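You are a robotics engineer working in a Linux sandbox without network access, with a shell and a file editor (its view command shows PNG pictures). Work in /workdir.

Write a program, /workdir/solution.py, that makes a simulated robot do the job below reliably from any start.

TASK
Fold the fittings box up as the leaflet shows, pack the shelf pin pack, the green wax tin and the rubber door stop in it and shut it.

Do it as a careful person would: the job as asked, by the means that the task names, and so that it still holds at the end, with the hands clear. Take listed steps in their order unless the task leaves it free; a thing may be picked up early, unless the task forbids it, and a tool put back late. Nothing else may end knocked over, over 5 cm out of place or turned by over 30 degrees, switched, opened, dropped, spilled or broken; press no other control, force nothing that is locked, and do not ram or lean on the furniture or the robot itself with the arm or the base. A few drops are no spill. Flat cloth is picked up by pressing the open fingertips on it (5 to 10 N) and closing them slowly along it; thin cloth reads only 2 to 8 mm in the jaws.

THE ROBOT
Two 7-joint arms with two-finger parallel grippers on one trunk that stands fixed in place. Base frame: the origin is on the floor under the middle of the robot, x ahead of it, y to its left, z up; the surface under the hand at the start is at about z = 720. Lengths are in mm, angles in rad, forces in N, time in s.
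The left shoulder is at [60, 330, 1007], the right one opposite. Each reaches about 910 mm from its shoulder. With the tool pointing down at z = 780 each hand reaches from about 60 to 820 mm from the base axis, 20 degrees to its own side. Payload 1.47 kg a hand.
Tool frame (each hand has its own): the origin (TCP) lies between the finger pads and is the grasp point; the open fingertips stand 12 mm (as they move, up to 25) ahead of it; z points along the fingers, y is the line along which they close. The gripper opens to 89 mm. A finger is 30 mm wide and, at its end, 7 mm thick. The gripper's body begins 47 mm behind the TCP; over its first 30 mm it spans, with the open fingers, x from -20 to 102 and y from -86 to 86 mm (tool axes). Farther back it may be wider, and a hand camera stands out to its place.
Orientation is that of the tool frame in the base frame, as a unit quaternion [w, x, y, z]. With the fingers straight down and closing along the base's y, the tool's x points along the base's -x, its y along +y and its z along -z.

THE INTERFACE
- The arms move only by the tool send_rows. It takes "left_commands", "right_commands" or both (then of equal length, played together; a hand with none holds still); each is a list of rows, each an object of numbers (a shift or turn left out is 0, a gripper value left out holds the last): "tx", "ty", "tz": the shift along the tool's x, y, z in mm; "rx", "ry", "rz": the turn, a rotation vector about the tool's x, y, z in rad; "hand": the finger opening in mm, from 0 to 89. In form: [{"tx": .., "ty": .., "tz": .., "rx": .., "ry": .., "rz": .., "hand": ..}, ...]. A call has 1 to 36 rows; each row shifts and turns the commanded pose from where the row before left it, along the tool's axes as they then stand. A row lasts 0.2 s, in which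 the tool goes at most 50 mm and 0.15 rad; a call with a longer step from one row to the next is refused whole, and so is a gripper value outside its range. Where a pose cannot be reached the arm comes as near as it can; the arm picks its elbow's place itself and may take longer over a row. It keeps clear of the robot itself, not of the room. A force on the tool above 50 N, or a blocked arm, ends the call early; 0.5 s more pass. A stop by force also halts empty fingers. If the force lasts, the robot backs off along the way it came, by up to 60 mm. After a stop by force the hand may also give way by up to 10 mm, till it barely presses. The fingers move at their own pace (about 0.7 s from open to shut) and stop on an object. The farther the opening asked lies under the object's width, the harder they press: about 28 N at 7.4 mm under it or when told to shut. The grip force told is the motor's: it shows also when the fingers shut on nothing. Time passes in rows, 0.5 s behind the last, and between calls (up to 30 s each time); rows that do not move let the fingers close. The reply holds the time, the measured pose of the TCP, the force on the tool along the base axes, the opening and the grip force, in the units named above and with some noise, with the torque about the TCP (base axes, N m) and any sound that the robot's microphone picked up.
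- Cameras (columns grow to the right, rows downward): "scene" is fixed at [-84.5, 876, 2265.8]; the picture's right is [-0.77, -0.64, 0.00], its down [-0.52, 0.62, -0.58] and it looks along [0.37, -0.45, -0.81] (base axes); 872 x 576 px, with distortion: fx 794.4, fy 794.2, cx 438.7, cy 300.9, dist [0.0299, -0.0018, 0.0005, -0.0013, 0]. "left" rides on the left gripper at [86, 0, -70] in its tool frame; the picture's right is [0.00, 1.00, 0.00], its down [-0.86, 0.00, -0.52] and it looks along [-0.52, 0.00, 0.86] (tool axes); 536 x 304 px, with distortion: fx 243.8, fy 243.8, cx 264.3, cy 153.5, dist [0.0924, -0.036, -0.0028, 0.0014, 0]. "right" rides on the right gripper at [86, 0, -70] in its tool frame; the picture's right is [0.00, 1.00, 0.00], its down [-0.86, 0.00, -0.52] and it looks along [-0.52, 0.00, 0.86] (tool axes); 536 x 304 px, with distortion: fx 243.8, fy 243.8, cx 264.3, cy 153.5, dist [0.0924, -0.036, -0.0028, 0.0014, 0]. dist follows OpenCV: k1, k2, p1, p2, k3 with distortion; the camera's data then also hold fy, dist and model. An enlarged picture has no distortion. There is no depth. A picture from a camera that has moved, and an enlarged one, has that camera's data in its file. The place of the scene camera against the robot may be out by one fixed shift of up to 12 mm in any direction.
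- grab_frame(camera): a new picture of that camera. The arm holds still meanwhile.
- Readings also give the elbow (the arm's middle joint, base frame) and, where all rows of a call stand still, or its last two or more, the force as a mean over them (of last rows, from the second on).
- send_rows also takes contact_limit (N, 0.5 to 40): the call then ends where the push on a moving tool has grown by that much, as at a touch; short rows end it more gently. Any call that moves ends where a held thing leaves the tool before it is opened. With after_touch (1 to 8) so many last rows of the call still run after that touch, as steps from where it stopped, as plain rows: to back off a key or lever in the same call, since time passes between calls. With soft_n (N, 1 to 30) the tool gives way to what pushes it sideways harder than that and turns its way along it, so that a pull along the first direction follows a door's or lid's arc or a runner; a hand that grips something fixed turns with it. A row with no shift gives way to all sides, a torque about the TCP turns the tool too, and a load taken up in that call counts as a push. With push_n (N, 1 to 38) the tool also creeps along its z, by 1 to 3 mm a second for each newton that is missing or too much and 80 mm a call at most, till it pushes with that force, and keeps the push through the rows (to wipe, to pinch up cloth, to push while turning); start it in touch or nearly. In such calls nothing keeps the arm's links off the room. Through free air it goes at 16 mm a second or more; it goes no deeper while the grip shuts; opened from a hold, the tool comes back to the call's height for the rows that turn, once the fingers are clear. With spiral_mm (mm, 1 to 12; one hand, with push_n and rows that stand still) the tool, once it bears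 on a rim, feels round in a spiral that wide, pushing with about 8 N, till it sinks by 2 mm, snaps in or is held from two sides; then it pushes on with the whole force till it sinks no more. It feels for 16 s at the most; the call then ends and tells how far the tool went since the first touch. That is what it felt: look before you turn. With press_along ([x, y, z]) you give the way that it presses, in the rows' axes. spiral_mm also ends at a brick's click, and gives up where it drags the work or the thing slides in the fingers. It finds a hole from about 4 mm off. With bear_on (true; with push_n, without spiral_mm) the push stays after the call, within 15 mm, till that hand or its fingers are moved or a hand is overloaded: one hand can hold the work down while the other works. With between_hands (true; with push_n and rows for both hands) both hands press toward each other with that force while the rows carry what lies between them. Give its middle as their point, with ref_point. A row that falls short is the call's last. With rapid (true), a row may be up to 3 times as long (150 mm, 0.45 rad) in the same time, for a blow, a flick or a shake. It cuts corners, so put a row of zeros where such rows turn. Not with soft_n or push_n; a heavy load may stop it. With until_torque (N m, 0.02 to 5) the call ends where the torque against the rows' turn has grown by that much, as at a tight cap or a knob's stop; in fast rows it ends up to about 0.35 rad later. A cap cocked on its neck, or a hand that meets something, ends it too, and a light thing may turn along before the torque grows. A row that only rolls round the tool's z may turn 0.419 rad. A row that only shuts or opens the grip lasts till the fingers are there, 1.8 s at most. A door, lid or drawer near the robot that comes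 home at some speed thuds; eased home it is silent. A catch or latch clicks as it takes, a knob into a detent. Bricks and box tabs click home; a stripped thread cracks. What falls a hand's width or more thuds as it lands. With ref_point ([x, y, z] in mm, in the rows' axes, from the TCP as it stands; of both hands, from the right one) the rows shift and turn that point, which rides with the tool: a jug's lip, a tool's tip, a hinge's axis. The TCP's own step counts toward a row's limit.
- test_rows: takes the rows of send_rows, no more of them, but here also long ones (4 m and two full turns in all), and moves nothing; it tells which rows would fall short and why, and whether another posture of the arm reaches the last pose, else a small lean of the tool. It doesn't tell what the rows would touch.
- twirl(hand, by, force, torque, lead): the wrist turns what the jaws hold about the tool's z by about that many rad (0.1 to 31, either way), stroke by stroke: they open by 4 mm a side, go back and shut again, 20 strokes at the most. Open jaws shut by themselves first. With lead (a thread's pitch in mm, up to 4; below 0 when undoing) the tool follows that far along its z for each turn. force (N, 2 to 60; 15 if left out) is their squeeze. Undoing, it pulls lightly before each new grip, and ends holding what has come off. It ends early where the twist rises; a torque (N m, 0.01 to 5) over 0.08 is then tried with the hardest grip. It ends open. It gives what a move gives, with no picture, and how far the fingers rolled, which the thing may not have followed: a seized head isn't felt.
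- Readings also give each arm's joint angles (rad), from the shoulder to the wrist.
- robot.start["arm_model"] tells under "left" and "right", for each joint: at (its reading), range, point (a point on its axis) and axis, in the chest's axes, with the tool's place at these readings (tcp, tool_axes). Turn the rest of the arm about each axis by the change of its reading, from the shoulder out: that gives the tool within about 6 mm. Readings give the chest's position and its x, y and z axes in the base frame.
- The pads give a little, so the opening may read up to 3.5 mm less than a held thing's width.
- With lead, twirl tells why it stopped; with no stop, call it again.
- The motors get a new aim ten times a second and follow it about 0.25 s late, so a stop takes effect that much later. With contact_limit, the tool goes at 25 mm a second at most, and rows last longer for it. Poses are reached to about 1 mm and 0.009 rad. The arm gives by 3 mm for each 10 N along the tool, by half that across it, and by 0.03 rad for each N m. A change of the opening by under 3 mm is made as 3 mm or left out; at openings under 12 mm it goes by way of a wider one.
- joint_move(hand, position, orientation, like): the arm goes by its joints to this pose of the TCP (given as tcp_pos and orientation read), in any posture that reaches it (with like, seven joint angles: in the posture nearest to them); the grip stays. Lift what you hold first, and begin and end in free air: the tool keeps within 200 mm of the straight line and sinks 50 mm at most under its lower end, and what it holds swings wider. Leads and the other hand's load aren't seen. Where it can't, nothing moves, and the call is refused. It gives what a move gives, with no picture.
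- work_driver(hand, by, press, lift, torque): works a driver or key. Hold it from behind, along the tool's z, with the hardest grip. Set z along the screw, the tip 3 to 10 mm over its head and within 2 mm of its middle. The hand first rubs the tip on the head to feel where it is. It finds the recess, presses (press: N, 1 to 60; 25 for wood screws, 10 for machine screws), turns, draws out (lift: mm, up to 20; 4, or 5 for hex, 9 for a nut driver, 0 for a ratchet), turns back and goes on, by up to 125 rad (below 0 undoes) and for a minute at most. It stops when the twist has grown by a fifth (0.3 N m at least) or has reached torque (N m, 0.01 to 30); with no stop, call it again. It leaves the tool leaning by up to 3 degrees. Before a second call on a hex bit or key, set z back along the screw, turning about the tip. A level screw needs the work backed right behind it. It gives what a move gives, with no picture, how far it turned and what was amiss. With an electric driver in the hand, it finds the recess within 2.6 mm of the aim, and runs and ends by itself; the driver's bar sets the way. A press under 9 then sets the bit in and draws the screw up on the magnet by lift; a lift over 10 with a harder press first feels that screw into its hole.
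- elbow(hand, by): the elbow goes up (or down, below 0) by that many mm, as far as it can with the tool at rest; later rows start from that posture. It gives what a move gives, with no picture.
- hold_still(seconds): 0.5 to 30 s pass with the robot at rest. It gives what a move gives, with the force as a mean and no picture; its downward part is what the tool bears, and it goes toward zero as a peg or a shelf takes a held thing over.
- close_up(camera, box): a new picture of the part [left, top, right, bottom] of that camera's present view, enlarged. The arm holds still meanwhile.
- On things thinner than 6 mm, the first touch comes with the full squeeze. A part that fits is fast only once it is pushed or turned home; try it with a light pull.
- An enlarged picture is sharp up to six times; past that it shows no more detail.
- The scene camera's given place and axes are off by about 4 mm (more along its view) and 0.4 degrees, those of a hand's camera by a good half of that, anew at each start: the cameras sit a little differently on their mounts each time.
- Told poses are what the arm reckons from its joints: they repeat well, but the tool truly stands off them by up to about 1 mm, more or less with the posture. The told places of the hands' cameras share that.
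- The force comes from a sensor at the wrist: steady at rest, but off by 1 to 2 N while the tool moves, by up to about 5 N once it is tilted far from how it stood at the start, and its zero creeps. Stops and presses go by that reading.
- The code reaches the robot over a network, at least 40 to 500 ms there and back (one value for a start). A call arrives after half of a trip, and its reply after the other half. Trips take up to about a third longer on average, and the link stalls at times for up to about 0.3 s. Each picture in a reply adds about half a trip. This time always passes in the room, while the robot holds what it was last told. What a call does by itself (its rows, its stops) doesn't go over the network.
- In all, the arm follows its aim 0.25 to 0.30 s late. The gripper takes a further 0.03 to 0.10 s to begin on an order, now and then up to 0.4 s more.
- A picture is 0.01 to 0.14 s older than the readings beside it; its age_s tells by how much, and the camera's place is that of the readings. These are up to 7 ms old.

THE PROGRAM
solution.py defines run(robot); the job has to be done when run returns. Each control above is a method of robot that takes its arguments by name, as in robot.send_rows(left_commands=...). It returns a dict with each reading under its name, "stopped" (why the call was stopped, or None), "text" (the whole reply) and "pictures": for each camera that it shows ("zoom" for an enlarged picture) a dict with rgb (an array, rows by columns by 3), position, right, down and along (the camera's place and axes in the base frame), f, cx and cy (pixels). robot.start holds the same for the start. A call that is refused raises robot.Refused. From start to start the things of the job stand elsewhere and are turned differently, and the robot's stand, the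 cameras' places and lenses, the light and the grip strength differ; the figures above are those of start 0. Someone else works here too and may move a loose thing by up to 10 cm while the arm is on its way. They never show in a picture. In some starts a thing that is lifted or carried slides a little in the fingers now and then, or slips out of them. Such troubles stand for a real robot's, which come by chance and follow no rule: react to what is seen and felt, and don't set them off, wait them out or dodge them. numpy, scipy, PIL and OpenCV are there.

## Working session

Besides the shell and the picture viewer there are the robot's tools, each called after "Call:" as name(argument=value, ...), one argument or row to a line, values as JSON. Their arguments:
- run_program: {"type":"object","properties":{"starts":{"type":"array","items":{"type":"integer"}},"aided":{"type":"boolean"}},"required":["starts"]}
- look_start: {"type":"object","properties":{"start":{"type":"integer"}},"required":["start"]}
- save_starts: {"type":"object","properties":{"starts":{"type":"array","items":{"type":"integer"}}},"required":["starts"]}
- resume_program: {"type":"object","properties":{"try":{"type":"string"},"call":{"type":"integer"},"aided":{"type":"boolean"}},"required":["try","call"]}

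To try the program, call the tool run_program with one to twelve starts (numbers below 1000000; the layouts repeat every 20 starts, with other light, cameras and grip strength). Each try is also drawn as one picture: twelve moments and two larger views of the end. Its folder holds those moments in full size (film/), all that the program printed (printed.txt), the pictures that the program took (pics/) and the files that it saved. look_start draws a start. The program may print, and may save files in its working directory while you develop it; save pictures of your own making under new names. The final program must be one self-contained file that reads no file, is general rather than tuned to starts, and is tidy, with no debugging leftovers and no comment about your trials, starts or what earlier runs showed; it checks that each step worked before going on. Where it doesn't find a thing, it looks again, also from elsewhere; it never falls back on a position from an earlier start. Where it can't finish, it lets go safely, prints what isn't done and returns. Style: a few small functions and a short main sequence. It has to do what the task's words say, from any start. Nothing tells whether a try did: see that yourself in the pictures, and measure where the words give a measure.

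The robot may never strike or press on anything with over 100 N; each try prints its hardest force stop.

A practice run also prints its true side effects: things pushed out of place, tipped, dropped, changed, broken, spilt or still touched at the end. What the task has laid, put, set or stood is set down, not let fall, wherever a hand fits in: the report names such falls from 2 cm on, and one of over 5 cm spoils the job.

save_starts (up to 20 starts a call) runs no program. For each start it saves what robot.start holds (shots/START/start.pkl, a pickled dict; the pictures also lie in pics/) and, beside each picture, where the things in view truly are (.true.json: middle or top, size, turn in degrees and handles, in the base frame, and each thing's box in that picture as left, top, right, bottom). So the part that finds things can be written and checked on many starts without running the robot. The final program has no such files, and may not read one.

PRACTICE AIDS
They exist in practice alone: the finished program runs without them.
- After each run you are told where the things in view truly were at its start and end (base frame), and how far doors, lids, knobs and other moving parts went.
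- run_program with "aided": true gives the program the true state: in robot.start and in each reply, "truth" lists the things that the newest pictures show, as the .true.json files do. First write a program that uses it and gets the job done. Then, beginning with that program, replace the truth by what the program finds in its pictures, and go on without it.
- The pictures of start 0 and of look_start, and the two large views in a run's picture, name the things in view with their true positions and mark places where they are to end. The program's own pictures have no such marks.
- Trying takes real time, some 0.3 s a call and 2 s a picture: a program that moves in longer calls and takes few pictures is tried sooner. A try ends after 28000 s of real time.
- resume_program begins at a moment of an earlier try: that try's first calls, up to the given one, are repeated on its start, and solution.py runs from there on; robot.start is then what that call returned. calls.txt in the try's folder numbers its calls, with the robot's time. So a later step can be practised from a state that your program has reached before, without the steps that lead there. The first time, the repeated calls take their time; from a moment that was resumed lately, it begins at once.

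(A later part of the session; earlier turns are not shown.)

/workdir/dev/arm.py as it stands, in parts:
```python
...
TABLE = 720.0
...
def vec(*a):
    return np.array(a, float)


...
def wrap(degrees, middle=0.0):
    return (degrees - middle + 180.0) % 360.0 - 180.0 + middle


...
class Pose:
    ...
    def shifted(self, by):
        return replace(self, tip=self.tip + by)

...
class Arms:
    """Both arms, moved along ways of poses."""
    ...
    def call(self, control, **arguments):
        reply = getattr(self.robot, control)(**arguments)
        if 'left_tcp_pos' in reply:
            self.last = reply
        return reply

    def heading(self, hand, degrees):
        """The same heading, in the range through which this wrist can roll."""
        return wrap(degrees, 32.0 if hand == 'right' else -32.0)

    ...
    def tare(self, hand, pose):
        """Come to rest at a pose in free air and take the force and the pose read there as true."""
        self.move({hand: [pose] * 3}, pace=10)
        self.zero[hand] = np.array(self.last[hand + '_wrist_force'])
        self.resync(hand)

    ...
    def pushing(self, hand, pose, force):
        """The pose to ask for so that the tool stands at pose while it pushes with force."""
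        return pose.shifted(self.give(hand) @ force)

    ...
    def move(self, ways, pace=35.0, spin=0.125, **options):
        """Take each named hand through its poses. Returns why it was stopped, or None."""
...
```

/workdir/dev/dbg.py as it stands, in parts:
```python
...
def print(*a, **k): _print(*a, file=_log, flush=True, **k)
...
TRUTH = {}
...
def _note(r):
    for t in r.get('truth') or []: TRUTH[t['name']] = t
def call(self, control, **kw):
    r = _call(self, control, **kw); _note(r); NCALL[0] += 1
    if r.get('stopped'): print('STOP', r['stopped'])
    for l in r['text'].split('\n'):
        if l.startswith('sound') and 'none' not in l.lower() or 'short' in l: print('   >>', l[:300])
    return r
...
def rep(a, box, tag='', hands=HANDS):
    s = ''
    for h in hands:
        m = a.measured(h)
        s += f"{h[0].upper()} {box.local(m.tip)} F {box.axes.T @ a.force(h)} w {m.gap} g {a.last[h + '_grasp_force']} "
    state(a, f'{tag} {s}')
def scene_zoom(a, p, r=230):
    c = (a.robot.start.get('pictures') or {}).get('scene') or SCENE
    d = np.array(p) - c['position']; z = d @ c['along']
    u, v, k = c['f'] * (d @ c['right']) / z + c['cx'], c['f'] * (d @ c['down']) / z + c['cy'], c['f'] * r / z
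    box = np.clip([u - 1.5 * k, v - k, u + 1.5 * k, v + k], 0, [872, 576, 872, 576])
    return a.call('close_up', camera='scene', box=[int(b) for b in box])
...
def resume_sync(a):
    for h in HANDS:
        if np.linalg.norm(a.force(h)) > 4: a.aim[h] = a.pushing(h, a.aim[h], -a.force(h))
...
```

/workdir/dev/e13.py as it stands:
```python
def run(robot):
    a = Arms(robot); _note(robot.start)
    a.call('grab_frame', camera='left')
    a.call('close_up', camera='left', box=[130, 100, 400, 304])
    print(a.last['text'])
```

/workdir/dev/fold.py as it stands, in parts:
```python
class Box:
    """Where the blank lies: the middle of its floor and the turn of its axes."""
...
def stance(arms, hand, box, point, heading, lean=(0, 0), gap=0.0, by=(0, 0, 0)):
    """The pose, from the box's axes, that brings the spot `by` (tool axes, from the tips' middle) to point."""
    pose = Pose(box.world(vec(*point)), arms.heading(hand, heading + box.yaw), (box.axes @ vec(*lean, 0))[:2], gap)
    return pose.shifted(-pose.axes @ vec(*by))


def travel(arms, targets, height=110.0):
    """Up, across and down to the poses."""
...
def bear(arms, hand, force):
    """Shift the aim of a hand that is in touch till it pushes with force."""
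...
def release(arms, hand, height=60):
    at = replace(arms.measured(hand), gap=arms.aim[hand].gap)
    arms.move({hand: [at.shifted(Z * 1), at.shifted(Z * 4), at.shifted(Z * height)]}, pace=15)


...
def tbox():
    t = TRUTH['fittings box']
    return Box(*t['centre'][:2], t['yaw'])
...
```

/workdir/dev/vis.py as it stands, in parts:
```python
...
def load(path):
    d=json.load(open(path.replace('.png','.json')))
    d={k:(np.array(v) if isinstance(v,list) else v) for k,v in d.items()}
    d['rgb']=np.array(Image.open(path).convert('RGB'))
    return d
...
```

```bash
cd /workdir && cat dev/fold.py && cat dev/e10.py && cat dev/e11.py && cat mk.sh lg.sh && tail -15 runs/035_start1/calls.txt
```

```text
class Box:
    """Where the blank lies: the middle of its floor and the turn of its axes."""

    def __init__(self, x, y, yaw):
        self.origin, self.yaw, self.axes = vec(x, y, TABLE), yaw, turn(Z, yaw)

    def world(self, p):
        return self.origin + self.axes @ p

    def local(self, p):
        return self.axes.T @ (p - self.origin)


def stance(arms, hand, box, point, heading, lean=(0, 0), gap=0.0, by=(0, 0, 0)):
    """The pose, from the box's axes, that brings the spot `by` (tool axes, from the tips' middle) to point."""
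    pose = Pose(box.world(vec(*point)), arms.heading(hand, heading + box.yaw), (box.axes @ vec(*lean, 0))[:2], gap)
    return pose.shifted(-pose.axes @ vec(*by))


def travel(arms, targets, height=110.0):
    """Up, across and down to the poses."""
    ways = {}
    for hand, there in targets.items():
        here = arms.aim[hand]
        top = max(TABLE + height, there.tip[2])
        ways[hand] = [here.shifted(Z * max(0, top - here.tip[2])), there.shifted(Z * (top - there.tip[2])), there]
    if arms.move(ways):
        raise Trouble('a hand met something on its way')


def bear(arms, hand, force):
    """Shift the aim of a hand that is in touch till it pushes with force."""
    for _ in range(3):
        lacking = force + arms.force(hand)
        if np.linalg.norm(lacking) < 2.5:
            break
        arms.move({hand: [arms.pushing(hand, arms.aim[hand], lacking)] * 3}, pace=4)


def hold(arms, hand, box, point, heading, lean, press):
    pose = stance(arms, hand, box, (*point, 3), heading, lean)
    pose = pose.shifted(Z * (abs(pose.axes[2, :2]) @ (PAD_WIDTH / 2 - 2, PAD_THICK - 1)))
    travel(arms, {hand: pose.shifted(Z * 20)})
    arms.tare(hand, pose.shifted(Z * 5))
    arms.move({hand: [pose, *[arms.pushing(hand, pose, -min(press, 15) * Z)] * 3]}, pace=4)
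    bear(arms, hand, -press * Z)


def release(arms, hand, height=60):
    at = replace(arms.measured(hand), gap=arms.aim[hand].gap)
    arms.move({hand: [at.shifted(Z * 1), at.shifted(Z * 4), at.shifted(Z * height)]}, pace=15)


def fold_panel(a, h, box, hinge, out, L, heading, upto, holder, N=15, f=3.5, log=False, squash=0):
    hinge, U = vec(*hinge, 0), box.axes @ vec(*out, 0)
    base = stance(a, h, box, hinge, heading).shifted(U * 5.5)
    def at(s, z, Fs=0, Fz=0): return a.pushing(h, base.shifted(U * s + Z * z), U * Fs + Z * Fz)
    travel(a, {h: at(L + 6, 20)})
    a.tare(h, at(L + 6, 5))
    a.move({h: [at(L + 6, 0, 0, -4)] * 3}, pace=4); rep(a, box, 'down')
    base = base.shifted(Z * (a.measured(h).tip - base.tip)[2])
    held = a.aim[holder]
    a.move({h: [at(L, 0, -3, -3)]}, pace=2)
    a.move({h: [at(L, 0, -N, -2)] * 3, holder: [a.pushing(holder, held, U * N * 0.55)]}, pace=2); rep(a, box, 'press')
    for _ in range(3):
        lack = N - U @ a.force(h)
        if lack < 1.5: break
        base = base.shifted(-U * (U @ a.give(h) @ U) * lack)
        a.move({h: [at(L, 0, -N, -2)] * 3}, pace=2); rep(a, box, 'press')
    slack = U @ (a.measured(h).tip - base.tip) - L
    def way(t):
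        s, c = sincos(t)
        k = np.clip((t - 42) / 25, 0, 1)
        n = np.clip((85 - t) / 40, 0, 1)
        ft = f * min(1, t / 15)
        if t < 90: p = (L * c + 1.5 * s, 1.5 + L * s - 1.5 * c - 9 * k)
        else: p = ((L - 9) * c + 1.5 * s, 1.5 + (L - 9) * s - 1.5 * c)
        return at(p[0] + slack * (1 - n * c), p[1] - slack * n * s, -N * n * c - ft * s, -N * n * s + ft * c)
    ts = [t for t in [5, 10, 15, 20, 28, 35, 45, 55, 65, 80, 90, 105, 120, 130, 140, 150, 160, 170] if t < upto - 2] + [upto]
    if log:
        for t in ts:
            a.move({h: [way(t)] * 2, **({holder: [held]} if t == 55 else {})}, pace=3); rep(a, box, t)
    else:
        a.move({h: [way(t) for t in ts if t <= 45] + [way(45)]}, pace=3); rep(a, box, 45)
        a.move({h: [way(t) for t in ts if t > 45] + [way(upto)], holder: [held]}, pace=4); rep(a, box, upto)
    if squash:
        for _ in range(3):
            lack = squash - a.force(h)[2]
            if lack < 2.5: break
            a.move({h: [a.pushing(h, a.aim[h], -Z * lack)] * 3}, pace=3); rep(a, box, 'squash')
    back = [way(t) for t in range(int(upto), 84, -10)]
    if upto < 90: a.move({h: [at(L * 0.7 + slack, L * 0.6), at(L + 12, 15)]}, pace=8); rep(a, box, 'off')
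    else: a.move({h: back + [at(25 + slack, L - 5), at(28 + slack, L + 20)]}, pace=8); rep(a, box, 'off')
    return base.tip[2] - TABLE


def shift_box(a, h, box, to, side):
    s, c = sincos(side)
    def grip(b, r, gap, up=0): return stance(a, h, b, (101.5 + r * c, 20, 1.5 + r * s + up), 90, (90 - side, 0), gap)
    travel(a, {h: grip(box, 70, 25)})
    a.tare(h, grip(box, 18, 25))
    a.move({h: [grip(box, 18, 12)] * 2 + [grip(box, 18, 0)] * 4}); rep(a, box, 'pinched')
    n = 10
    mid = [Box(*(box.origin + (to.origin - box.origin) * i / n)[:2], box.yaw + wrap(to.yaw - box.yaw) * i / n) for i in range(1, n + 1)]
    a.move({h: [grip(b, 18, 0) for b in mid] + [grip(to, 18, 0)] * 2}, pace=10, spin=0.06); rep(a, to, 'moved')
    a.move({h: [grip(to, 18, 25)] * 4 + [grip(to, 80, 25)]}, pace=15); rep(a, to, 'let go')


def finger_shape(gap, side):
    """Corners of one finger in tool axes, from the point between the fingertips."""
    pad = [(x * 14, side * (gap / 2 + y), z) for x in (-1, 1) for y in (0, 6) for z in (0, -30)]
    return np.array(pad + [(x * 8, side * (gap / 2 + 13), -12) for x in (-1, 1)])


def fold_ear(a, h, box, sx, sy, heading, last_gap=12, log=False):
    root, inward, along = vec(sx * 101.5, sy * 73.5, 0), vec(-sx, 0, 0), vec(0, sy, 0)
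    base = stance(a, h, box, (0, 0, 0), heading)
    tool = box.axes.T @ base.axes
    side = np.sign(tool[:, 1] @ inward)
    def way(t, z=14, off=0):
        gap = np.interp(t, [20, 75, 135], [0, 58, 50])
        st, ct = sincos(t)
        d, n = along * ct + inward * st, -along * st + inward * ct
        corners = (finger_shape(gap, side) if t > 0 else np.r_[finger_shape(0, 1), finger_shape(0, -1)]) @ tool.T
        middle = tool[:, 1] * side * (gap / 2 + 3) * (t > 0)
        p = root + d * 36 - n * (1.5 + off + ((corners - middle) @ n).max()) - middle
        return replace(base.shifted(box.axes @ (p + Z * z)), gap=gap)
    def pinch(gap):
        return replace(base.shifted(box.axes @ (root - along * 30 + inward * (gap / 2 - 0.5) + Z * 14)), gap=gap)
    travel(a, {h: way(-50, z=70, off=4)})
    a.tare(h, way(-50, off=4))
    path = [way(t) for t in range(-45, 136, 15)] + [pinch(36), pinch(24), pinch(last_gap)]
    if log:
        for p in path: a.move({h: [p] * 2}, pace=8); rep(a, box, '', [h])
    else:
        a.move({h: path + path[-1:] * 2}, pace=8); rep(a, box, 'pinch', [h])
    a.move({h: [pinch(24), pinch(36)] + [way(t) for t in (135, 120, 105, 90, 80)] + [way(80, z=75)]}, pace=10); rep(a, box, 'off', [h])


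def roll_front(a, h, box, heading, dz):
    U = box.axes @ -Y
    def leaned(y, z, lean, gap=0, push=0, down=0):
        """The pad edge of the outer fingertip at (y, z)."""
        s, c = sincos(lean)
        p = stance(a, h, box, (0, y + gap / 2 * c, z + dz + gap / 2 * s), heading, (0, -lean), gap)
        return a.pushing(h, p, -U * push - Z * down)
    def rising(t):
        s, c = sincos(t)
        return leaned(-81.5 - 60 * c, 60 * s - 3, 33, 0, 4)
    def backing(t):
        s, c = sincos(t)
        return leaned(-76.5 - 20 * c - 1.5 * s, 1.5 + 20 * s - 1.5 * c, 45, 85, 6)
    def over(b):
        sh, ch = sincos(b / 2); s, c = sincos(b)
        y, z = 1.5 + 6.8 * sh + 32 * s - 1.5 * c, 46.5 + 6.8 * ch + 32 * c + 1.5 * s
        zo = np.interp(b, [90, 120, 150, 180], [20, 19, 16, 14.5])
        return leaned(-78, zo, np.degrees(np.arctan2(z - zo, y)), np.hypot(z - zo, y), 7, np.interp(b, [70, 90, 180], [0, 4, 0]))
    a.move({h: [leaned(-183, 6, 33)]}, pace=15)
    a.move({h: [leaned(-155, 6, 33)] + [rising(t) for t in range(12, 91, 13)]}, pace=5); rep(a, box, 'rising', [h])
    path = [('a', leaned(-74, 60, 20, 0, 3)), ('b', leaned(-74, 59, 0, 0, 3)), (12, leaned(-74, 53, 0, 0, 1, 12)), (20, leaned(-74, 50, 0, 0, 1, 20)), (28, leaned(-74, 48, 0, 0, 1, 28)), (34, leaned(-74, 48, 0, 0, 1, 34))]
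    for t, p in path:
        a.move({h: [p] * 2}, pace=3, spin=0.06); rep(a, box, t, [h])
    a.move({h: [leaned(-74, 53, 0), leaned(-76, 62, 0), leaned(-90, 80, 0), leaned(-125, 80, 25, 85), leaned(-125, 35, 45, 85)]}, pace=8); rep(a, box, 'back', [h])
    def closing(y, z, lean, up=0):
        """The pad edge of the inner fingertip at (y, z), the outer pad on the front wall."""
        s, c = sincos(lean)
        gap = max(0, (y + 78) * c + (z - (48 if lean < 0 else z)) * s)
        return leaned(y - gap * c, z - gap * s, lean, gap, 2, -up)
    for t, p in [('low', leaned(-108, 17, 45, 85))] + [(t, backing(t)) for t in (55, 75, 90)] + [(f'b{b}', over(b)) for b in (70, 90, 105, 120, 135)] + [('c1', closing(-51, 20, 5)), ('c2', closing(-55, 18, -6)), ('c3', closing(-60, 18, -8, 3)), ('c4', closing(-65, 18, -8, 6)), ('c5', closing(-70, 18, -8, 6))]:
        a.move({h: [p] * 2}, pace=4, spin=0.06); rep(a, box, t, [h])
    a.move({h: [replace(p, gap=0)] * 5}); rep(a, box, 'squeeze', [h])
    a.call('close_up', camera=h, box=[130, 100, 400, 304])
    a.move({h: [leaned(-73, 16, 0, 0, 0, 15)] * 3}, pace=2); rep(a, box, 'pull', [h])
    a.move({h: [stance(a, h, box, (0, -73, 16), heading, gap=30)] * 3 + [stance(a, h, box, (0, -73, 100), heading, gap=30)]}, pace=8); rep(a, box, 'off', [h])


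def tbox():
    t = TRUTH['fittings box']
    return Box(*t['centre'][:2], t['yaw'])
def ang(n): return TRUTH['fittings box ' + n]['now']
def run(robot):
    a = Arms(robot); _note(robot.start)
    box = Box(538, -134.7, -156.6)
    scene_zoom(a, box.origin)
    hold(a, 'left', box, (-25, -55), 0, (0, -25), 36); rep(a, box, 'hold')
    fold_panel(a, 'right', box, (101.5, 20), (1, 0), 45.5, 90, 170, 'left', squash=32)
    release(a, 'left', 120); rep(a, box, 'released')
    to = Box(515, -170, 180)
    shift_box(a, 'right', tbox(), to, ang('right side'))
    box = tbox()
    travel(a, {'right': stance(a, 'right', box, (-155, 30, 110), 90)})
    hold(a, 'left', box, (25, -55), 0, (0, -25), 36); rep(a, box, 'hold')
    fold_panel(a, 'right', box, (-101.5, 20), (-1, 0), 45.5, 90, 170, 'left', squash=32)
    release(a, 'left', 120); rep(a, box, 'released')
    print('EARS')
    assert ang('left side') > 60
    box = tbox()
    hold(a, 'left', box, (0, -152), 0, (0, -25), 36); rep(a, box, 'hold')
    fold_ear(a, 'right', box, -1, -1, 90)
    fold_ear(a, 'right', box, -1, 1, 90)
    fold_ear(a, 'right', box, 1, 1, 90)
    fold_ear(a, 'right', box, 1, -1, 90)
    release(a, 'left', 120); rep(a, box, 'released')
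    travel(a, {'left': stance(a, 'left', box, (0, -180, 110), 0), 'right': stance(a, 'right', box, (0, 80, 110), 0, (0, 25))})
    scene_zoom(a, box.origin)
    box = tbox()
    hold(a, 'right', box, (0, 45), 0, (0, 25), 36); rep(a, box, 'hold')
    roll_front(a, 'left', box, 'right', 0)
    scene_zoom(a, box.origin)
def run(robot):
    a = Arms(robot); _note(robot.start)
    box = Box(517, -176, 180)
    scene_zoom(a, box.origin)
    box = tbox()
    hold(a, 'right', box, (0, 45), 0, (0, 25), 36); rep(a, box, 'hold')
    dz = fold_panel(a, 'left', box, (0, -121.5), (0, -1), 49.5, 0, 75, 'right')
    roll_front(a, 'left', box, 0, dz)
    scene_zoom(a, box.origin)
#!/bin/sh
cat dev/arm.py dev/dbg.py dev/fold.py dev/$1.py > solution.py && python3 -m py_compile solution.py
#!/bin/sh
d=$(ls -d runs/* | tail -1); echo $d; cat $d/log.txt; tail -n 12 $d/printed.txt
97 254.9 s send_rows
98 256.4 s send_rows
99 257.3 s send_rows
100 258.8 s send_rows
101 260.6 s send_rows
102 262.3 s send_rows
103 264.1 s send_rows
104 265.9 s send_rows
105 267.6 s send_rows
106 269.2 s send_rows
107 271.1 s send_rows
108 271.2 s close_up
109 274.2 s send_rows
110 277.9 s send_rows
111 278.1 s close_up
```

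```bash
cd /workdir && cat runs/035_start1/log.txt | cut -c1-260 | tail -40; ls runs/035_start1/pics | tail; ls runs/035_start1
```

```text
hold L [   3.  -186.   108.3] F [0.  0.1 0. ] w 0.0 g 22.4 R [ 0.6 44.2  3.6] F [ 0.3  1.8 35.7] w 0.0 g 21.1  [6] t 199.9 box [517.0, -176.0, 721.0] -180.0 0 | Lback_ear=90.0 Lfront_ear=91.6 Lside=85.9 Rback_ear=83.5 Rfront_ear=87.6 Rside=87.1
down L [   0.2 -183.4   -0.1] F [ 1.1 -1.4  5.6] w 0.0 g 22.9 R [ 0.6 44.1  3.6] F [ 0.1  1.8 35.4] w 0.0 g 20.6  [9] t 206.1 box [517.0, -176.0, 721.0] -180.0 0 | 
press L [  -0.6 -176.8    0.1] F [ -0.7 -12.3   4.7] w 0.0 g 22.6 R [ 0.6 44.2  3.6] F [ 0.2  8.9 36.4] w 0.0 g 20.1  [11] t 209.9 box [517.0, -176.0, 721.0] -180.0 0 | 
press L [  -0.6 -176.5    0.1] F [  1.3 -15.    6. ] w 0.0 g 22.1 R [ 0.6 44.2  3.6] F [ 0.   8.8 36.5] w 0.0 g 20.9  [12] t 211.2 box [517.0, -176.0, 721.0] -180.0 0 | 
45 L [  -0.6 -165.4   29.8] F [ -0.6 -14.3   6. ] w 0.0 g 23.0 R [ 0.6 44.2  3.6] F [ 0.4  9.  36.6] w 0.0 g 20.7  [13] t 214.9 box [517.0, -176.0, 721.0] -180.0 0 | inner_wall=19.7 wall_top=21.1
75 L [  -1.1 -140.7   44.2] F [ 2.4 -6.2 11.6] w 0.0 g 22.9 R [ 0.6 44.3  3.6] F [ 1.   2.4 37.5] w 0.0 g 20.0  [14] t 217.2 box [517.0, -176.0, 721.0] -180.0 0 | inner_wall=63.3 wall_top=17.0
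off L [  -0.4 -187.3   15.4] F [0.2 0.1 0.2] w 0.0 g 22.9 R [ 0.6 44.3  3.6] F [ 1.4  2.5 38.1] w 0.0 g 20.6  [15] t 219.5 box [517.0, -176.0, 721.0] -180.0 0 | inner_wall=26.9 wall_top=5.9
rising L [  0.4 -79.9  57.5] F [-0.6 -2.5  0.7] w 0.0 g 22.6  [17] t 227.7 box [517.0, -176.0, 721.0] -180.0 0 | front_wall=84.4 inner_wall=35.4 Rfront_ear=89.0 wall_top=11.1
a L [  0.5 -73.   60.4] F [ 0.7 -1.8  0.6] w 0.0 g 22.4  [18] t 229.6 box [517.0, -176.0, 721.0] -180.0 0 | front_wall=89.6 Rfront_ear=89.6
b L [  0.6 -72.9  61.1] F [-0.4 -1.4  3.1] w 0.0 g 23.0  [19] t 231.7 box [517.0, -176.0, 721.0] -180.0 0 | front_wall=90.3
12 L [  0.4 -70.6  56.5] F [ 0.2  0.5 13.7] w 0.0 g 23.0  [20] t 233.6 box [517.0, -176.0, 721.0] -180.0 0 | front_wall=89.4 inner_wall=53.4 wall_top=17.7
20 L [  0.3 -68.9  54.3] F [-0.2  1.5 20.6] w 0.0 g 22.4  [21] t 235.0 box [517.0, -176.0, 721.0] -180.0 0 | front_wall=90.0 inner_wall=60.6 wall_top=23.0
28 L [  0.3 -69.8  51. ] F [-0.6  0.5 23.6] w 0.0 g 22.1  [22] t 236.5 box [517.0, -176.0, 721.0] -180.0 0 | front_wall=85.3 inner_wall=52.2 wall_top=53.3
34 L [  0.4 -70.3  47.9] F [-1.1  0.7 25.5] w 0.0 g 22.8  [23] t 238.0 box [517.0, -176.0, 721.0] -180.0 0 | front_wall=82.7 inner_wall=40.0 Lfront_ear=89.0 Lside=88.9 Rfront_ear=89.0 Rside=88.9 wall_top=79.3
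back L [ -0.3 -95.5  64.5] F [-0.  -0.3  0.2] w 85.0 g 0.1  [24] t 242.4 box [517.0, -176.0, 721.0] -180.0 0 | front_wall=50.9 inner_wall=31.6 Rfront_ear=87.6 wall_top=39.6
low L [ -0.5 -78.8  47.3] F [ 0.2 -0.2  0. ] w 85.0 g 0.0  [25] t 244.7 box [517.0, -176.0, 721.0] -180.0 0 | 
55 L [  0.6 -57.3  47.9] F [-0.1 -2.7 -0.2] w 85.8 g 1.4  [26] t 246.8 box [517.0, -176.0, 721.0] -180.0 0 | front_wall=58.8
75 L [  0.3 -52.3  50.3] F [-0.4 -3.8 -1.1] w 86.1 g 2.6  [27] t 248.1 box [517.0, -176.0, 721.0] -180.0 0 | front_wall=73.8 Rfront_ear=88.3
90 L [  0.4 -48.3  51.4] F [ 0.3 -5.2 -1.7] w 86.4 g 3.7  [28] t 249.4 box [517.0, -176.0, 721.0] -180.0 0 | front_wall=84.9 Rfront_ear=89.2
b70 L [  0.1 -59.6  43.8] F [ 1.5 -5.9  1.2] w 56.7 g 2.5  [29] t 251.5 box [518.0, -176.0, 721.0] -180.0 0 | front_wall=89.7 Lfront_ear=90.4
b90 L [  0.4 -57.8  37.3] F [ 0.7 -5.8  3.8] w 50.4 g 2.2  [30] t 253.2 box [518.0, -176.0, 721.0] -180.0 0 | front_wall=90.5 inner_wall=35.9 Rfront_ear=90.0 wall_top=49.8
STOP stopped in row 4 (left hand): the held thing left the tool; the commanded pose is now the measured one
b105 L [  0.2 -57.1  31.8] F [-1.2 -3.   3.9] w 44.8 g 2.0  [33] t 257.3 box [518.0, -177.0, 721.0] -180.0 0 | front_wall=89.4 inner_wall=42.9 wall_top=60.0
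b120 L [  1.1 -57.7  26.6] F [-0.9 -2.9  3.2] w 39.2 g 1.7  [34] t 258.8 box [518.0, -177.0, 721.0] -180.0 0 | front_wall=90.5 inner_wall=48.2 wall_top=68.8
b135 L [  1.5 -60.9  22.8] F [-0.4 -3.1  3.5] w 32.9 g 3.8  [35] t 260.6 box [518.0, -177.0, 721.0] -180.0 0 | front_wall=88.5 inner_wall=55.6 wall_top=77.1
c1 L [  1.7 -62.6  19.2] F [ 0.6 -0.3  3.3] w 27.6 g 1.7  [36] t 262.3 box [518.0, -177.0, 721.0] -180.0 0 | front_wall=89.9 inner_wall=58.5 wall_top=86.1
c2 L [  1.2 -66.9  19.4] F [-0.4  2.4  1.7] w 26.9 g 4.2  [37] t 264.1 box [518.0, -177.0, 721.0] -180.0 0 | front_wall=88.3 inner_wall=61.1 Lfront_ear=89.5 wall_top=92.0
c3 L [  1.1 -69.2  19.9] F [ 2.2  1.4 -0.4] w 23.4 g 3.6  [38] t 265.9 box [518.0, -177.0, 721.0] -180.0 0 | inner_wall=65.0 Lside=89.7 Rside=89.7 wall_top=94.2
c4 L [  1.1 -70.3  20.7] F [ 0.7  3.  -2.1] w 20.3 g 10.6  [39] t 267.6 box [518.0, -177.0, 721.0] -180.0 0 | front_wall=89.2 inner_wall=81.9 Lfront_ear=90.1 wall_top=82.4
c5 L [  0.7 -71.8  21.2] F [ 0.9  4.8 -1.7] w 15.7 g 13.2  [40] t 269.2 box [518.0, -177.0, 721.0] -180.0 0 | front_wall=90.2 inner_wall=101.4 wall_top=70.7
squeeze L [  0.8 -73.7  21.5] F [ 3.9 -0.4  1.7] w 11.5 g 27.0  [41] t 271.1 box [518.0, -177.0, 721.0] -180.0 0 | inner_wall=110.5 wall_top=69.6
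pull L [  0.7 -72.7  20.4] F [ 6.1 -2.7 23.2] w 9.4 g 21.1  [43] t 274.2 box [518.0, -177.0, 721.0] -180.0 0 | inner_wall=106.3 wall_top=74.0
off L [  0.  -73.7  98.7] F [ 0.3 -0.1  0. ] w 29.7 g 0.0  [44] t 277.9 box [518.0, -177.0, 721.0] -180.0 0 | front_wall=89.5 inner_wall=100.7 wall_top=78.2
095_zoom.json
095_zoom.png
142_zoom.json
142_zoom.png
146_zoom.json
146_zoom.png
calls.txt
film
film.png
log.txt
pics
printed.txt
solution.py
```

```bash
cd /workdir && cat > dev/e14.py <<'EOF'
def run(robot):
    a = Arms(robot); _note(robot.start); resume_sync(a)
    a.aim['right'].gap = 0
    box = Box(518, -177, 180)
    scene_zoom(a, box.origin)
    box = tbox()
    h = 'left'
    for x in (0, 55, -55):
        p = stance(a, h, box, (x, -73, 50), 90)
        a.move({h: [p.shifted(Z * 25)]})
        a.tare(h, p.shifted(Z * 8))
        for F in (5, 15, 25, 35):
            a.move({h: [a.pushing(h, p, -F * Z)] * 3}, pace=3); rep(a, box, F, [h])
        bear(a, h, -38 * Z); rep(a, box, 'bear', [h])
        release(a, h, 25); rep(a, box, 'off', [h])
    a.move({h: [stance(a, h, box, (0, -120, 110), 0)]})
    a.call('close_up', camera=h, box=[100, 60, 430, 304])
    scene_zoom(a, box.origin)
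EOF
./mk.sh e14
```

```text
(no output)
```

Call:
resume_program(
  try="035_start1",
  call=110,
  aided=true,
)

```text
start 1: the program ran to its end; ended at 325 s after 29 calls; force stops 0; side effects: fb box is still touched; picture: runs/036_start1/film.png
truly, at the start (base frame, mm): fittings box middle [538.0, -135.0, 722.0], turned -157.0 degrees; shelf pin pack middle [634.0, 244.0, 733.0], turned 9.0 degrees; fittings box inside top [539.0, -136.0, 723.0], turned -157.0 degrees; green wax tin middle [458.0, 93.0, 732.0], turned -17.0 degrees; rubber door stop middle [559.0, 119.0, 735.0], turned -4.0 degrees; fittings box right side middle [424.0, -184.0, 722.0], turned to -0.0 degrees (shut 90.0, open 0.0); fittings box inner wall middle [478.0, 3.0, 722.0], turned to 0.0 degrees (shut 90.0, open 0.0); watch cushion middle [433.0, 370.0, 737.0], turned -90.0 degrees; fittings box right front ear middle [384.0, -91.0, 722.0], turned to -0.0 degrees (shut 90.0, open 0.0); fittings box right back ear middle [464.0, -275.0, 722.0], turned to 0.0 degrees (shut 90.0, open 0.0); watch cushion middle [513.0, 370.0, 737.0], turned -90.0 degrees; fittings box wall top middle [488.0, -20.0, 722.0], turned to 0.0 degrees (shut 90.0, open 0.0); fittings box front wall middle [498.0, -44.0, 722.0], turned to -0.0 degrees (shut 90.0, open 0.0); fittings box back wall middle [577.0, -226.0, 722.0], turned to -0.1 degrees (shut 90.0, open 0.0); watch cushion middle [593.0, 370.0, 737.0], turned -90.0 degrees; fittings box left front ear middle [611.0, 8.0, 722.0], turned to -0.0 degrees (shut 90.0, open 0.0)
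truly, at the end (base frame, mm): fittings box middle [518.0, -176.0, 721.0], turned -180.0 degrees; shelf pin pack middle [634.0, 244.0, 733.0], turned 9.0 degrees; fittings box inside top [518.0, -178.0, 723.0], turned -180.0 degrees; green wax tin middle [458.0, 93.0, 732.0], turned -17.0 degrees; rubber door stop middle [559.0, 119.0, 735.0], turned -4.0 degrees; fittings box back wall middle [518.0, -276.0, 721.0], turned to 0.0 degrees (shut 90.0, open 0.0); fittings box left back ear middle [595.0, -249.0, 744.0], turned to 89.9 degrees (shut 90.0, open 0.0); fittings box right back ear middle [442.0, -253.0, 744.0], turned to 83.5 degrees (shut 90.0, open 0.0); fittings box wall top middle [518.0, -103.0, 767.0], turned to 90.1 degrees (shut 90.0, open 0.0); fittings box right side middle [417.0, -177.0, 744.0], turned to 89.7 degrees (shut 90.0, open 0.0); fittings box left side middle [620.0, -176.0, 744.0], turned to 89.7 degrees (shut 90.0, open 0.0); fittings box front wall middle [518.0, -99.0, 744.0], turned to 89.4 degrees (shut 90.0, open 0.0); fittings box inner wall middle [518.0, -107.0, 744.0], turned to 89.0 degrees (shut 90.0, open 0.0); fittings box right front ear middle [445.0, -103.0, 744.0], turned to 89.6 degrees (shut 90.0, open 0.0); fittings box left front ear middle [591.0, -103.0, 744.0], turned to 89.6 degrees (shut 90.0, open 0.0); fittings box lid middle [519.0, -370.0, 721.0], turned to -0.0 degrees (shut 90.0, open 0.0)
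truly, parts that move: fittings box right side turns from 90 (shut) to 0 (open) degrees: -0 at the start, -0 to 89.7 on the way, 89.7 at the end; fittings box inner wall turns from 90 (shut) to 0 (open) degrees: 0 at the start, 0 to 110.5 on the way, 89 at the end; fittings box right front ear turns from 90 (shut) to 0 (open) degrees: -0 at the start, -0 to 90.1 on the way, 89.6 at the end; fittings box right back ear turns from 90 (shut) to 0 (open) degrees: 0 at the start, 0 to 83.5 on the way, 83.5 at the end; fittings box wall top turns from 90 (shut) to 0 (open) degrees: 0 at the start, 0 to 94.2 on the way, 90.1 at the end; fittings box front wall turns from 90 (shut) to 0 (open) degrees: -0 at the start, -0.1 to 90.6 on the way, 89.4 at the end; fittings box back wall turns from 90 (shut) to 0 (open) degrees: -0.1 at the start, -0.1 to -0 on the way, 0 at the end; fittings box left front ear turns from 90 (shut) to 0 (open) degrees: -0 at the start, -0 to 91.6 on the way, 89.6 at the end
```

```bash
cd /workdir && ./lg.sh | cut -c1-240
```

```text
runs/036_start1
5 L [  0.5 -73.1  48.9] F [ 0.7 -0.5  3.8] w 0.0 g 21.2  [4] t 284.9 box [518.0, -177.0, 721.0] -180.0 0 | front_wall=89.5 inner_wall=99.6 Lback_ear=90.0 Lfront_ear=89.6 Lside=89.7 Rback_ear=83.5 Rfront_ear=89.6 Rside=89.7 wall_top=79.3
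15 L [  0.5 -72.3  48.3] F [ 2.1 -0.6 12.6] w 0.0 g 22.5  [5] t 286.6 box [518.0, -177.0, 721.0] -180.0 0 | front_wall=90.5 inner_wall=98.2 wall_top=80.8
25 L [  0.5 -72.2  47.9] F [ 1.8 -0.8 20.6] w 0.0 g 22.2  [6] t 288.3 box [518.0, -177.0, 721.0] -180.0 0 | inner_wall=93.7 wall_top=85.3
35 L [  0.6 -72.1  47.8] F [ 2.6 -0.5 27.5] w 0.0 g 22.3  [7] t 290.0 box [518.0, -177.0, 721.0] -180.0 0 | inner_wall=91.4 wall_top=87.7
bear L [  0.5 -72.   47.5] F [ 1.4 -1.4 37.4] w 0.0 g 21.4  [8] t 291.7 box [518.0, -177.0, 721.0] -180.0 0 | inner_wall=89.3 wall_top=89.8
off L [  0.1 -71.2  73.6] F [0.2 0.2 0.3] w 0.0 g 22.5  [9] t 293.6 box [518.0, -177.0, 721.0] -180.0 0 | front_wall=89.4
5 L [ 55.7 -73.1  47.8] F [-0.6  0.3  2.7] w 0.0 g 21.6  [12] t 298.0 box [518.0, -176.0, 721.0] -180.0 0 | 
15 L [ 55.7 -73.1  47.6] F [ 0.5 -1.1 11.2] w 0.0 g 21.6  [13] t 299.7 box [518.0, -176.0, 721.0] -180.0 0 | 
25 L [ 55.7 -72.4  47.4] F [-0.1  0.3 19.6] w 0.0 g 22.0  [14] t 301.4 box [518.0, -176.0, 721.0] -180.0 0 | front_wall=90.2
35 L [ 55.7 -72.1  47.3] F [ 1.8 -0.9 28.8] w 0.0 g 21.9  [15] t 303.1 box [518.0, -176.0, 721.0] -180.0 0 | 
bear L [ 55.8 -71.8  47.4] F [ 1.9 -1.6 37.8] w 0.0 g 21.2  [16] t 304.6 box [518.0, -176.0, 721.0] -180.0 0 | 
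off L [ 55.7 -71.2  72.4] F [ 0.   0.2 -0.3] w 0.0 g 23.2  [17] t 306.5 box [518.0, -176.0, 721.0] -180.0 0 | front_wall=89.4
5 L [-54.  -73.8  48. ] F [ 0.1 -0.5  3.3] w 0.0 g 22.1  [20] t 311.6 box [518.0, -176.0, 721.0] -180.0 0 | 
15 L [-54.  -73.5  47.8] F [ 1.5 -1.6 11.8] w 0.0 g 22.0  [21] t 313.2 box [518.0, -176.0, 721.0] -180.0 0 | 
25 L [-54.1 -72.6  47.4] F [ 1.8 -1.7 20.8] w 0.0 g 21.4  [22] t 314.9 box [518.0, -176.0, 721.0] -180.0 0 | front_wall=90.5
35 L [-54.1 -72.7  47.4] F [ 1.5 -0.6 28.2] w 0.0 g 22.0  [23] t 316.6 box [518.0, -176.0, 721.0] -180.0 0 | 
bear L [-54.1 -72.7  47.3] F [ 1.4 -0.9 38.8] w 0.0 g 21.6  [25] t 319.6 box [518.0, -176.0, 721.0] -180.0 0 | 
off L [-53.3 -72.6  71.8] F [-0.2 -0.4 -0.1] w 0.0 g 23.3  [26] t 321.5 box [518.0, -176.0, 721.0] -180.0 0 | front_wall=89.4
```

```bash
cd /workdir && ls runs/036_start1/pics; cat runs/036_start1/printed.txt | tail; python3 -c "
import pickle
s=pickle.load(open('shots/1/start.pkl','rb')); print(s.keys()); print(s['text'][:1500])"
```

```text
147_zoom.json
147_zoom.png
176_zoom.json
176_zoom.png
177_zoom.json
177_zoom.png
dict_keys(['stopped', 'text', 't', 'left_tcp_pos', 'left_orientation', 'left_wrist_force', 'left_moment', 'left_opening', 'left_grasp_force', 'left_joint angles', 'left_elbow', 'right_tcp_pos', 'right_orientation', 'right_wrist_force', 'right_moment', 'right_opening', 'right_grasp_force', 'right_joint angles', 'right_elbow', 'chest position', 'chest axes', 'pictures', 'arm_model'])
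t: 0.0
left_tcp_pos: [430.2, 170.4, 1029.6]
left_orientation: [0.0, 0.0, 1.0, 0.0]
left_wrist_force: [0.0, 0.0, 0.0]
left_moment: [0.0, 0.0, 0.0]
left_opening: 88.9
left_grasp_force: 0.2
left_joint angles: [0.688, -0.264, -0.25, 2.124, -0.068, 1.272, -2.676]
left_elbow: [47.0, 356.9, 1302.9]
right_tcp_pos: [430.8, -168.3, 1064.3]
right_orientation: [0.001, -0.001, 1.0, 0.001]
right_wrist_force: [0.0, 0.0, 0.0]
right_moment: [0.0, 0.0, 0.0]
right_opening: 88.9
right_grasp_force: 0.1
right_joint angles: [1.475, -0.438, -0.864, 2.016, -0.332, 1.426, -2.433]
right_elbow: [90.9, -426.9, 1286.8]
chest position: [-0.1, -0.2, 1006.9]
chest axes: [[1.0, 0.0004, 0.0], [-0.0004, 1.0, 0.0], [0.0, 0.0, 1.0]]
```

View /workdir/runs/036_start1/pics/176_zoom.png

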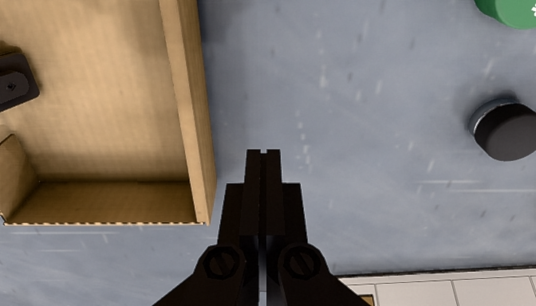

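View /workdir/runs/036_start1/pics/177_zoom.png

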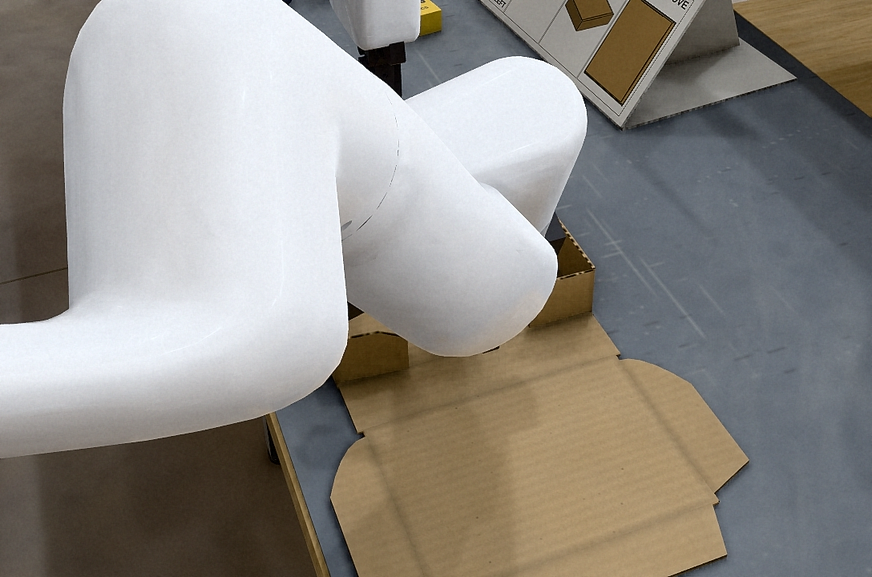

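```bash
cd /workdir && python3 - <<'EOF'
import re
s=open('dev/dbg.py').read()
s=s.replace("""        if l.startswith('sound') and 'none' not in l.lower() or 'short' in l: print('   >>', l[:300])""","""        if re.search('sound|click|thud|heard|micro|crack|short', l) and 'truth' not in l: print('   >>', l[:300])""")
s+='''
def tbox():
    t = TRUTH['fittings box']
    return Box(*t['centre'][:2], t['yaw'])
def ang(n): return TRUTH['fittings box ' + n]['now']
'''
open('dev/dbg.py','w').write(s)
s=open('dev/fold.py').read()
s=s[:s.index('def tbox')]
open('dev/fold.py','w').write(s)
EOF
cat > dev/e15.py <<'EOF'
def carry(a, h, box, name, spot, width):
    t = TRUTH[name]
    z = 8
    hd = a.heading(h, 180 if 'pin' not in name else wrap(2 * (t['yaw'] - 180)) / 2 + 180)
    p = Pose(vec(*t['centre'][:2], TABLE + z), hd, vec(0, 0), width + 25)
    travel(a, {h: p.shifted(Z * 60)})
    a.tare(h, p.shifted(Z * 40))
    a.move({h: [p] + [replace(p, gap=width - 6)] * 5}, pace=15); rep(a, box, 'grip', [h])
    a.carrying = True
    q = stance(a, h, box, (*spot, z + 4), 0 if 'pin' in name else 90, gap=width - 6)
    a.move({h: [a.aim[h].shifted(Z * 80)] * 4}); rep(a, box, 'lifted', [h])
    travel(a, {h: q}, 90); rep(a, box, 'down', [h])
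    a.carrying = False
    a.move({h: [replace(q, gap=width + 12)] * 4 + [replace(q, gap=width + 12).shifted(Z * 90)]}, pace=20); rep(a, box, 'off', [h])
def run(robot):
    a = Arms(robot); _note(robot.start); resume_sync(a)
    a.aim['right'].gap = 0
    release(a, 'right', 120)
    box = Box(518, -176, 180)
    travel(a, {'right': stance(a, 'right', box, (0, 250, 150), 0)})
    a.call('grab_frame', camera='scene')
    print({k: v for k, v in TRUTH.items() if 'fitt' not in k})
    box = tbox()
    carry(a, 'left', box, 'shelf pin pack', (-45, 0), 45)
    carry(a, 'left', box, 'green wax tin', (45, -27), 49)
    carry(a, 'left', box, 'rubber door stop', (45, 30), 41)
    h = 'left'
    to = Box(515, -20, 180)
    def grip(b, gap, z=22): return stance(a, h, b, (0, -73, z), 0, gap=gap)
    travel(a, {h: grip(box, 26)})
    a.move({h: [grip(box, 0)] * 5 + [grip(to, 0)] * 2 + [grip(to, 26)] * 4 + [grip(to, 26, 110)]}, pace=15); rep(a, to, 'shifted', [h])
    scene_zoom(a, to.origin)
EOF
./mk.sh e15; tail -3 runs/036_start1/calls.txt
```

```text
137 324.9 s send_rows
138 325.1 s close_up
139 325.3 s close_up
```

Call:
resume_program(
  try="036_start1",
  call=137,
  aided=true,
)

```text
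start 1: the program crashed; ended at 330 s after 3 calls; force stops 0; side effects: none; picture: runs/037_start1/film.png
truly, at the start (base frame, mm): fittings box middle [538.0, -135.0, 722.0], turned -157.0 degrees; shelf pin pack middle [634.0, 244.0, 733.0], turned 9.0 degrees; fittings box inside top [539.0, -136.0, 723.0], turned -157.0 degrees; green wax tin middle [458.0, 93.0, 732.0], turned -17.0 degrees; rubber door stop middle [559.0, 119.0, 735.0], turned -4.0 degrees; fittings box right side middle [424.0, -184.0, 722.0], turned to -0.0 degrees (shut 90.0, open 0.0); fittings box inner wall middle [478.0, 3.0, 722.0], turned to 0.0 degrees (shut 90.0, open 0.0); watch cushion middle [433.0, 370.0, 737.0], turned -90.0 degrees; fittings box right front ear middle [384.0, -91.0, 722.0], turned to -0.0 degrees (shut 90.0, open 0.0); fittings box right back ear middle [464.0, -275.0, 722.0], turned to 0.0 degrees (shut 90.0, open 0.0); watch cushion middle [513.0, 370.0, 737.0], turned -90.0 degrees; fittings box wall top middle [488.0, -20.0, 722.0], turned to 0.0 degrees (shut 90.0, open 0.0); fittings box front wall middle [498.0, -44.0, 722.0], turned to -0.0 degrees (shut 90.0, open 0.0); fittings box back wall middle [577.0, -226.0, 722.0], turned to -0.1 degrees (shut 90.0, open 0.0); watch cushion middle [593.0, 370.0, 737.0], turned -90.0 degrees; fittings box left front ear middle [611.0, 8.0, 722.0], turned to -0.0 degrees (shut 90.0, open 0.0)
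truly, at the end (base frame, mm): fittings box middle [517.0, -178.0, 722.0], turned -180.0 degrees; fittings box inside top [517.0, -180.0, 723.0], turned -180.0 degrees; green wax tin middle [458.0, 93.0, 732.0], turned -17.0 degrees; rubber door stop middle [559.0, 119.0, 735.0], turned -4.0 degrees; fittings box wall top middle [516.0, -104.0, 767.0], turned to 90.1 degrees (shut 90.0, open 0.0); fittings box front wall middle [516.0, -101.0, 744.0], turned to 89.4 degrees (shut 90.0, open 0.0); fittings box inner wall middle [516.0, -108.0, 744.0], turned to 89.0 degrees (shut 90.0, open 0.0); fittings box lid flap middle [517.0, -461.0, 721.0], turned to 0.0 degrees (shut 90.0, open 0.0); fittings box lid middle [517.0, -371.0, 721.0], turned to 0.0 degrees (shut 90.0, open 0.0); fittings box left side middle [618.0, -178.0, 744.0], turned to 89.7 degrees (shut 90.0, open 0.0); fittings box right side middle [415.0, -178.0, 744.0], turned to 89.7 degrees (shut 90.0, open 0.0); fittings box left lid wing middle [631.0, -374.0, 722.0], turned to 0.0 degrees (shut 90.0, open 0.0); fittings box right lid wing middle [403.0, -374.0, 722.0], turned to 0.0 degrees (shut 90.0, open 0.0); fittings box back wall middle [517.0, -277.0, 722.0], turned to -0.0 degrees (shut 90.0, open 0.0); fittings box left back ear middle [593.0, -251.0, 744.0], turned to 89.9 degrees (shut 90.0, open 0.0); fittings box right back ear middle [440.0, -254.0, 744.0], turned to 83.5 degrees (shut 90.0, open 0.0)
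truly, parts that move: fittings box right side turns from 90 (shut) to 0 (open) degrees: -0 at the start, -0 to 89.7 on the way, 89.7 at the end; fittings box inner wall turns from 90 (shut) to 0 (open) degrees: 0 at the start, 0 to 100.7 on the way, 89 at the end; fittings box right front ear turns from 90 (shut) to 0 (open) degrees: -0 at the start, -0 to -0 on the way, -0 at the end; fittings box right back ear turns from 90 (shut) to 0 (open) degrees: 0 at the start, 0 to 83.5 on the way, 83.5 at the end; fittings box wall top turns from 90 (shut) to 0 (open) degrees: 0 at the start, 0 to 90.1 on the way, 90.1 at the end; fittings box front wall turns from 90 (shut) to 0 (open) degrees: -0 at the start, -0 to 90.6 on the way, 89.4 at the end; fittings box back wall turns from 90 (shut) to 0 (open) degrees: -0.1 at the start, -0.1 to 0 on the way, -0 at the end; fittings box left front ear turns from 90 (shut) to 0 (open) degrees: -0 at the start, -0 to -0 on the way, -0 at the end
Traceback (most recent call last):
  File "solution.py", line 443, in run
    carry(a, 'left', box, 'shelf pin pack', (-45, 0), 45)
    ~~~~~^^^^^^^^^^^^^^^^^^^^^^^^^^^^^^^^^^^^^^^^^^^^^^^^
  File "solution.py", line 421, in carry
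    t = TRUTH[name]
        ~~~~~^^^^^^
KeyError: 'shelf pin pack'
```

```bash
cd /workdir && ./lg.sh | cut -c1-600; tail -2 $(ls -d runs/* | tail -1)/calls.txt
```

```text
runs/037_start1
{'box leaflet': {'name': 'box leaflet', 'centre': [851.0, 189.0, 846.0], 'size': [420.0, 215.0, 251.0], 'yaw': -85.0, 'tilt': 0, 'foot_top_z': [720.0, 971.0]}, 'watch cushion': {'name': 'watch cushion', 'centre': [513.0, 370.0, 737.0], 'size': [48.0, 48.0, 34.0], 'yaw': -90.0, 'tilt': 0, 'foot_top_z': [720.0, 754.0]}, 'green wax tin': {'name': 'green wax tin', 'centre': [458.0, 93.0, 732.0], 'size': [49.0, 49.0, 24.0], 'yaw': -17.0, 'tilt': 0, 'foot_top_z': [720.0, 744.0]}, 'rubber door stop': {'name': 'rubber door stop', 'centre': [559.0, 119.0, 735.0], 'size': [41.0, 41.0, 30.0], 'yaw': -4.0
Traceback (most recent call last):
  File "solution.py", line 443, in run
    carry(a, 'left', box, 'shelf pin pack', (-45, 0), 45)
    ~~~~~^^^^^^^^^^^^^^^^^^^^^^^^^^^^^^^^^^^^^^^^^^^^^^^^
  File "solution.py", line 421, in carry
    t = TRUTH[name]
        ~~~~~^^^^^^
KeyError: 'shelf pin pack'
139 330.1 s send_rows
140 330.3 s grab_frame
```

```bash
cd /workdir && sed -i "s/    print({k: v for k, v in TRUTH.items() if 'fitt' not in k})/    TRUTH.setdefault('shelf pin pack', dict(centre=[634, 244, 733], yaw=9))/" dev/e15.py && ./mk.sh e15
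```

```text
(no output)
```

Call:
resume_program(
  try="036_start1",
  call=137,
  aided=true,
)

```text
start 1: the program ran to its end; ended at 392 s after 24 calls; force stops 0; side effects: none; picture: runs/038_start1/film.png
truly, at the start (base frame, mm): fittings box middle [538.0, -135.0, 722.0], turned -157.0 degrees; shelf pin pack middle [634.0, 244.0, 733.0], turned 9.0 degrees; fittings box inside top [539.0, -136.0, 723.0], turned -157.0 degrees; green wax tin middle [458.0, 93.0, 732.0], turned -17.0 degrees; rubber door stop middle [559.0, 119.0, 735.0], turned -4.0 degrees; fittings box right side middle [424.0, -184.0, 722.0], turned to -0.0 degrees (shut 90.0, open 0.0); fittings box inner wall middle [478.0, 3.0, 722.0], turned to 0.0 degrees (shut 90.0, open 0.0); watch cushion middle [433.0, 370.0, 737.0], turned -90.0 degrees; fittings box right front ear middle [384.0, -91.0, 722.0], turned to -0.0 degrees (shut 90.0, open 0.0); fittings box right back ear middle [464.0, -275.0, 722.0], turned to 0.0 degrees (shut 90.0, open 0.0); watch cushion middle [513.0, 370.0, 737.0], turned -90.0 degrees; fittings box wall top middle [488.0, -20.0, 722.0], turned to 0.0 degrees (shut 90.0, open 0.0); fittings box front wall middle [498.0, -44.0, 722.0], turned to -0.0 degrees (shut 90.0, open 0.0); fittings box back wall middle [577.0, -226.0, 722.0], turned to -0.1 degrees (shut 90.0, open 0.0); watch cushion middle [593.0, 370.0, 737.0], turned -90.0 degrees; fittings box left front ear middle [611.0, 8.0, 722.0], turned to -0.0 degrees (shut 90.0, open 0.0)
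truly, at the end (base frame, mm): fittings box middle [515.0, -20.0, 721.0], turned 180.0 degrees; shelf pin pack middle [561.0, -20.0, 736.0], turned 0.0 degrees; fittings box inside top [515.0, -22.0, 723.0], turned 180.0 degrees; green wax tin middle [471.0, 8.0, 735.0], turned 73.0 degrees; rubber door stop middle [469.0, -51.0, 738.0], turned 86.0 degrees; fittings box wall top middle [515.0, 54.0, 767.0], turned to 88.5 degrees (shut 90.0, open 0.0); fittings box inner wall middle [515.0, 50.0, 745.0], turned to 90.5 degrees (shut 90.0, open 0.0); fittings box front wall middle [515.0, 57.0, 744.0], turned to 89.4 degrees (shut 90.0, open 0.0); fittings box left front ear middle [588.0, 53.0, 744.0], turned to 89.6 degrees (shut 90.0, open 0.0); fittings box right side middle [413.0, -20.0, 744.0], turned to 89.7 degrees (shut 90.0, open 0.0); fittings box left side middle [617.0, -20.0, 744.0], turned to 89.7 degrees (shut 90.0, open 0.0); fittings box left back ear middle [591.0, -93.0, 744.0], turned to 89.9 degrees (shut 90.0, open 0.0); fittings box right back ear middle [438.0, -96.0, 744.0], turned to 83.5 degrees (shut 90.0, open 0.0); fittings box lid flap middle [514.0, -303.0, 722.0], turned to 0.0 degrees (shut 90.0, open 0.0); fittings box back wall middle [515.0, -119.0, 721.0], turned to -0.0 degrees (shut 90.0, open 0.0); fittings box lid middle [514.0, -213.0, 721.0], turned to 0.0 degrees (shut 90.0, open 0.0)
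truly, parts that move: fittings box right side turns from 90 (shut) to 0 (open) degrees: -0 at the start, -0 to 89.7 on the way, 89.7 at the end; fittings box inner wall turns from 90 (shut) to 0 (open) degrees: 0 at the start, 0 to 90.5 on the way, 90.5 at the end; fittings box right front ear turns from 90 (shut) to 0 (open) degrees: -0 at the start, -0 to -0 on the way, -0 at the end; fittings box right back ear turns from 90 (shut) to 0 (open) degrees: 0 at the start, 0 to 83.5 on the way, 83.5 at the end; fittings box wall top turns from 90 (shut) to 0 (open) degrees: 0 at the start, 0 to 90.1 on the way, 88.5 at the end; fittings box front wall turns from 90 (shut) to 0 (open) degrees: -0 at the start, -0 to 89.4 on the way, 89.4 at the end; fittings box back wall turns from 90 (shut) to 0 (open) degrees: -0.1 at the start, -0.1 to 0 on the way, -0 at the end; fittings box left front ear turns from 90 (shut) to 0 (open) degrees: -0 at the start, -0 to 89.6 on the way, 89.6 at the end
```

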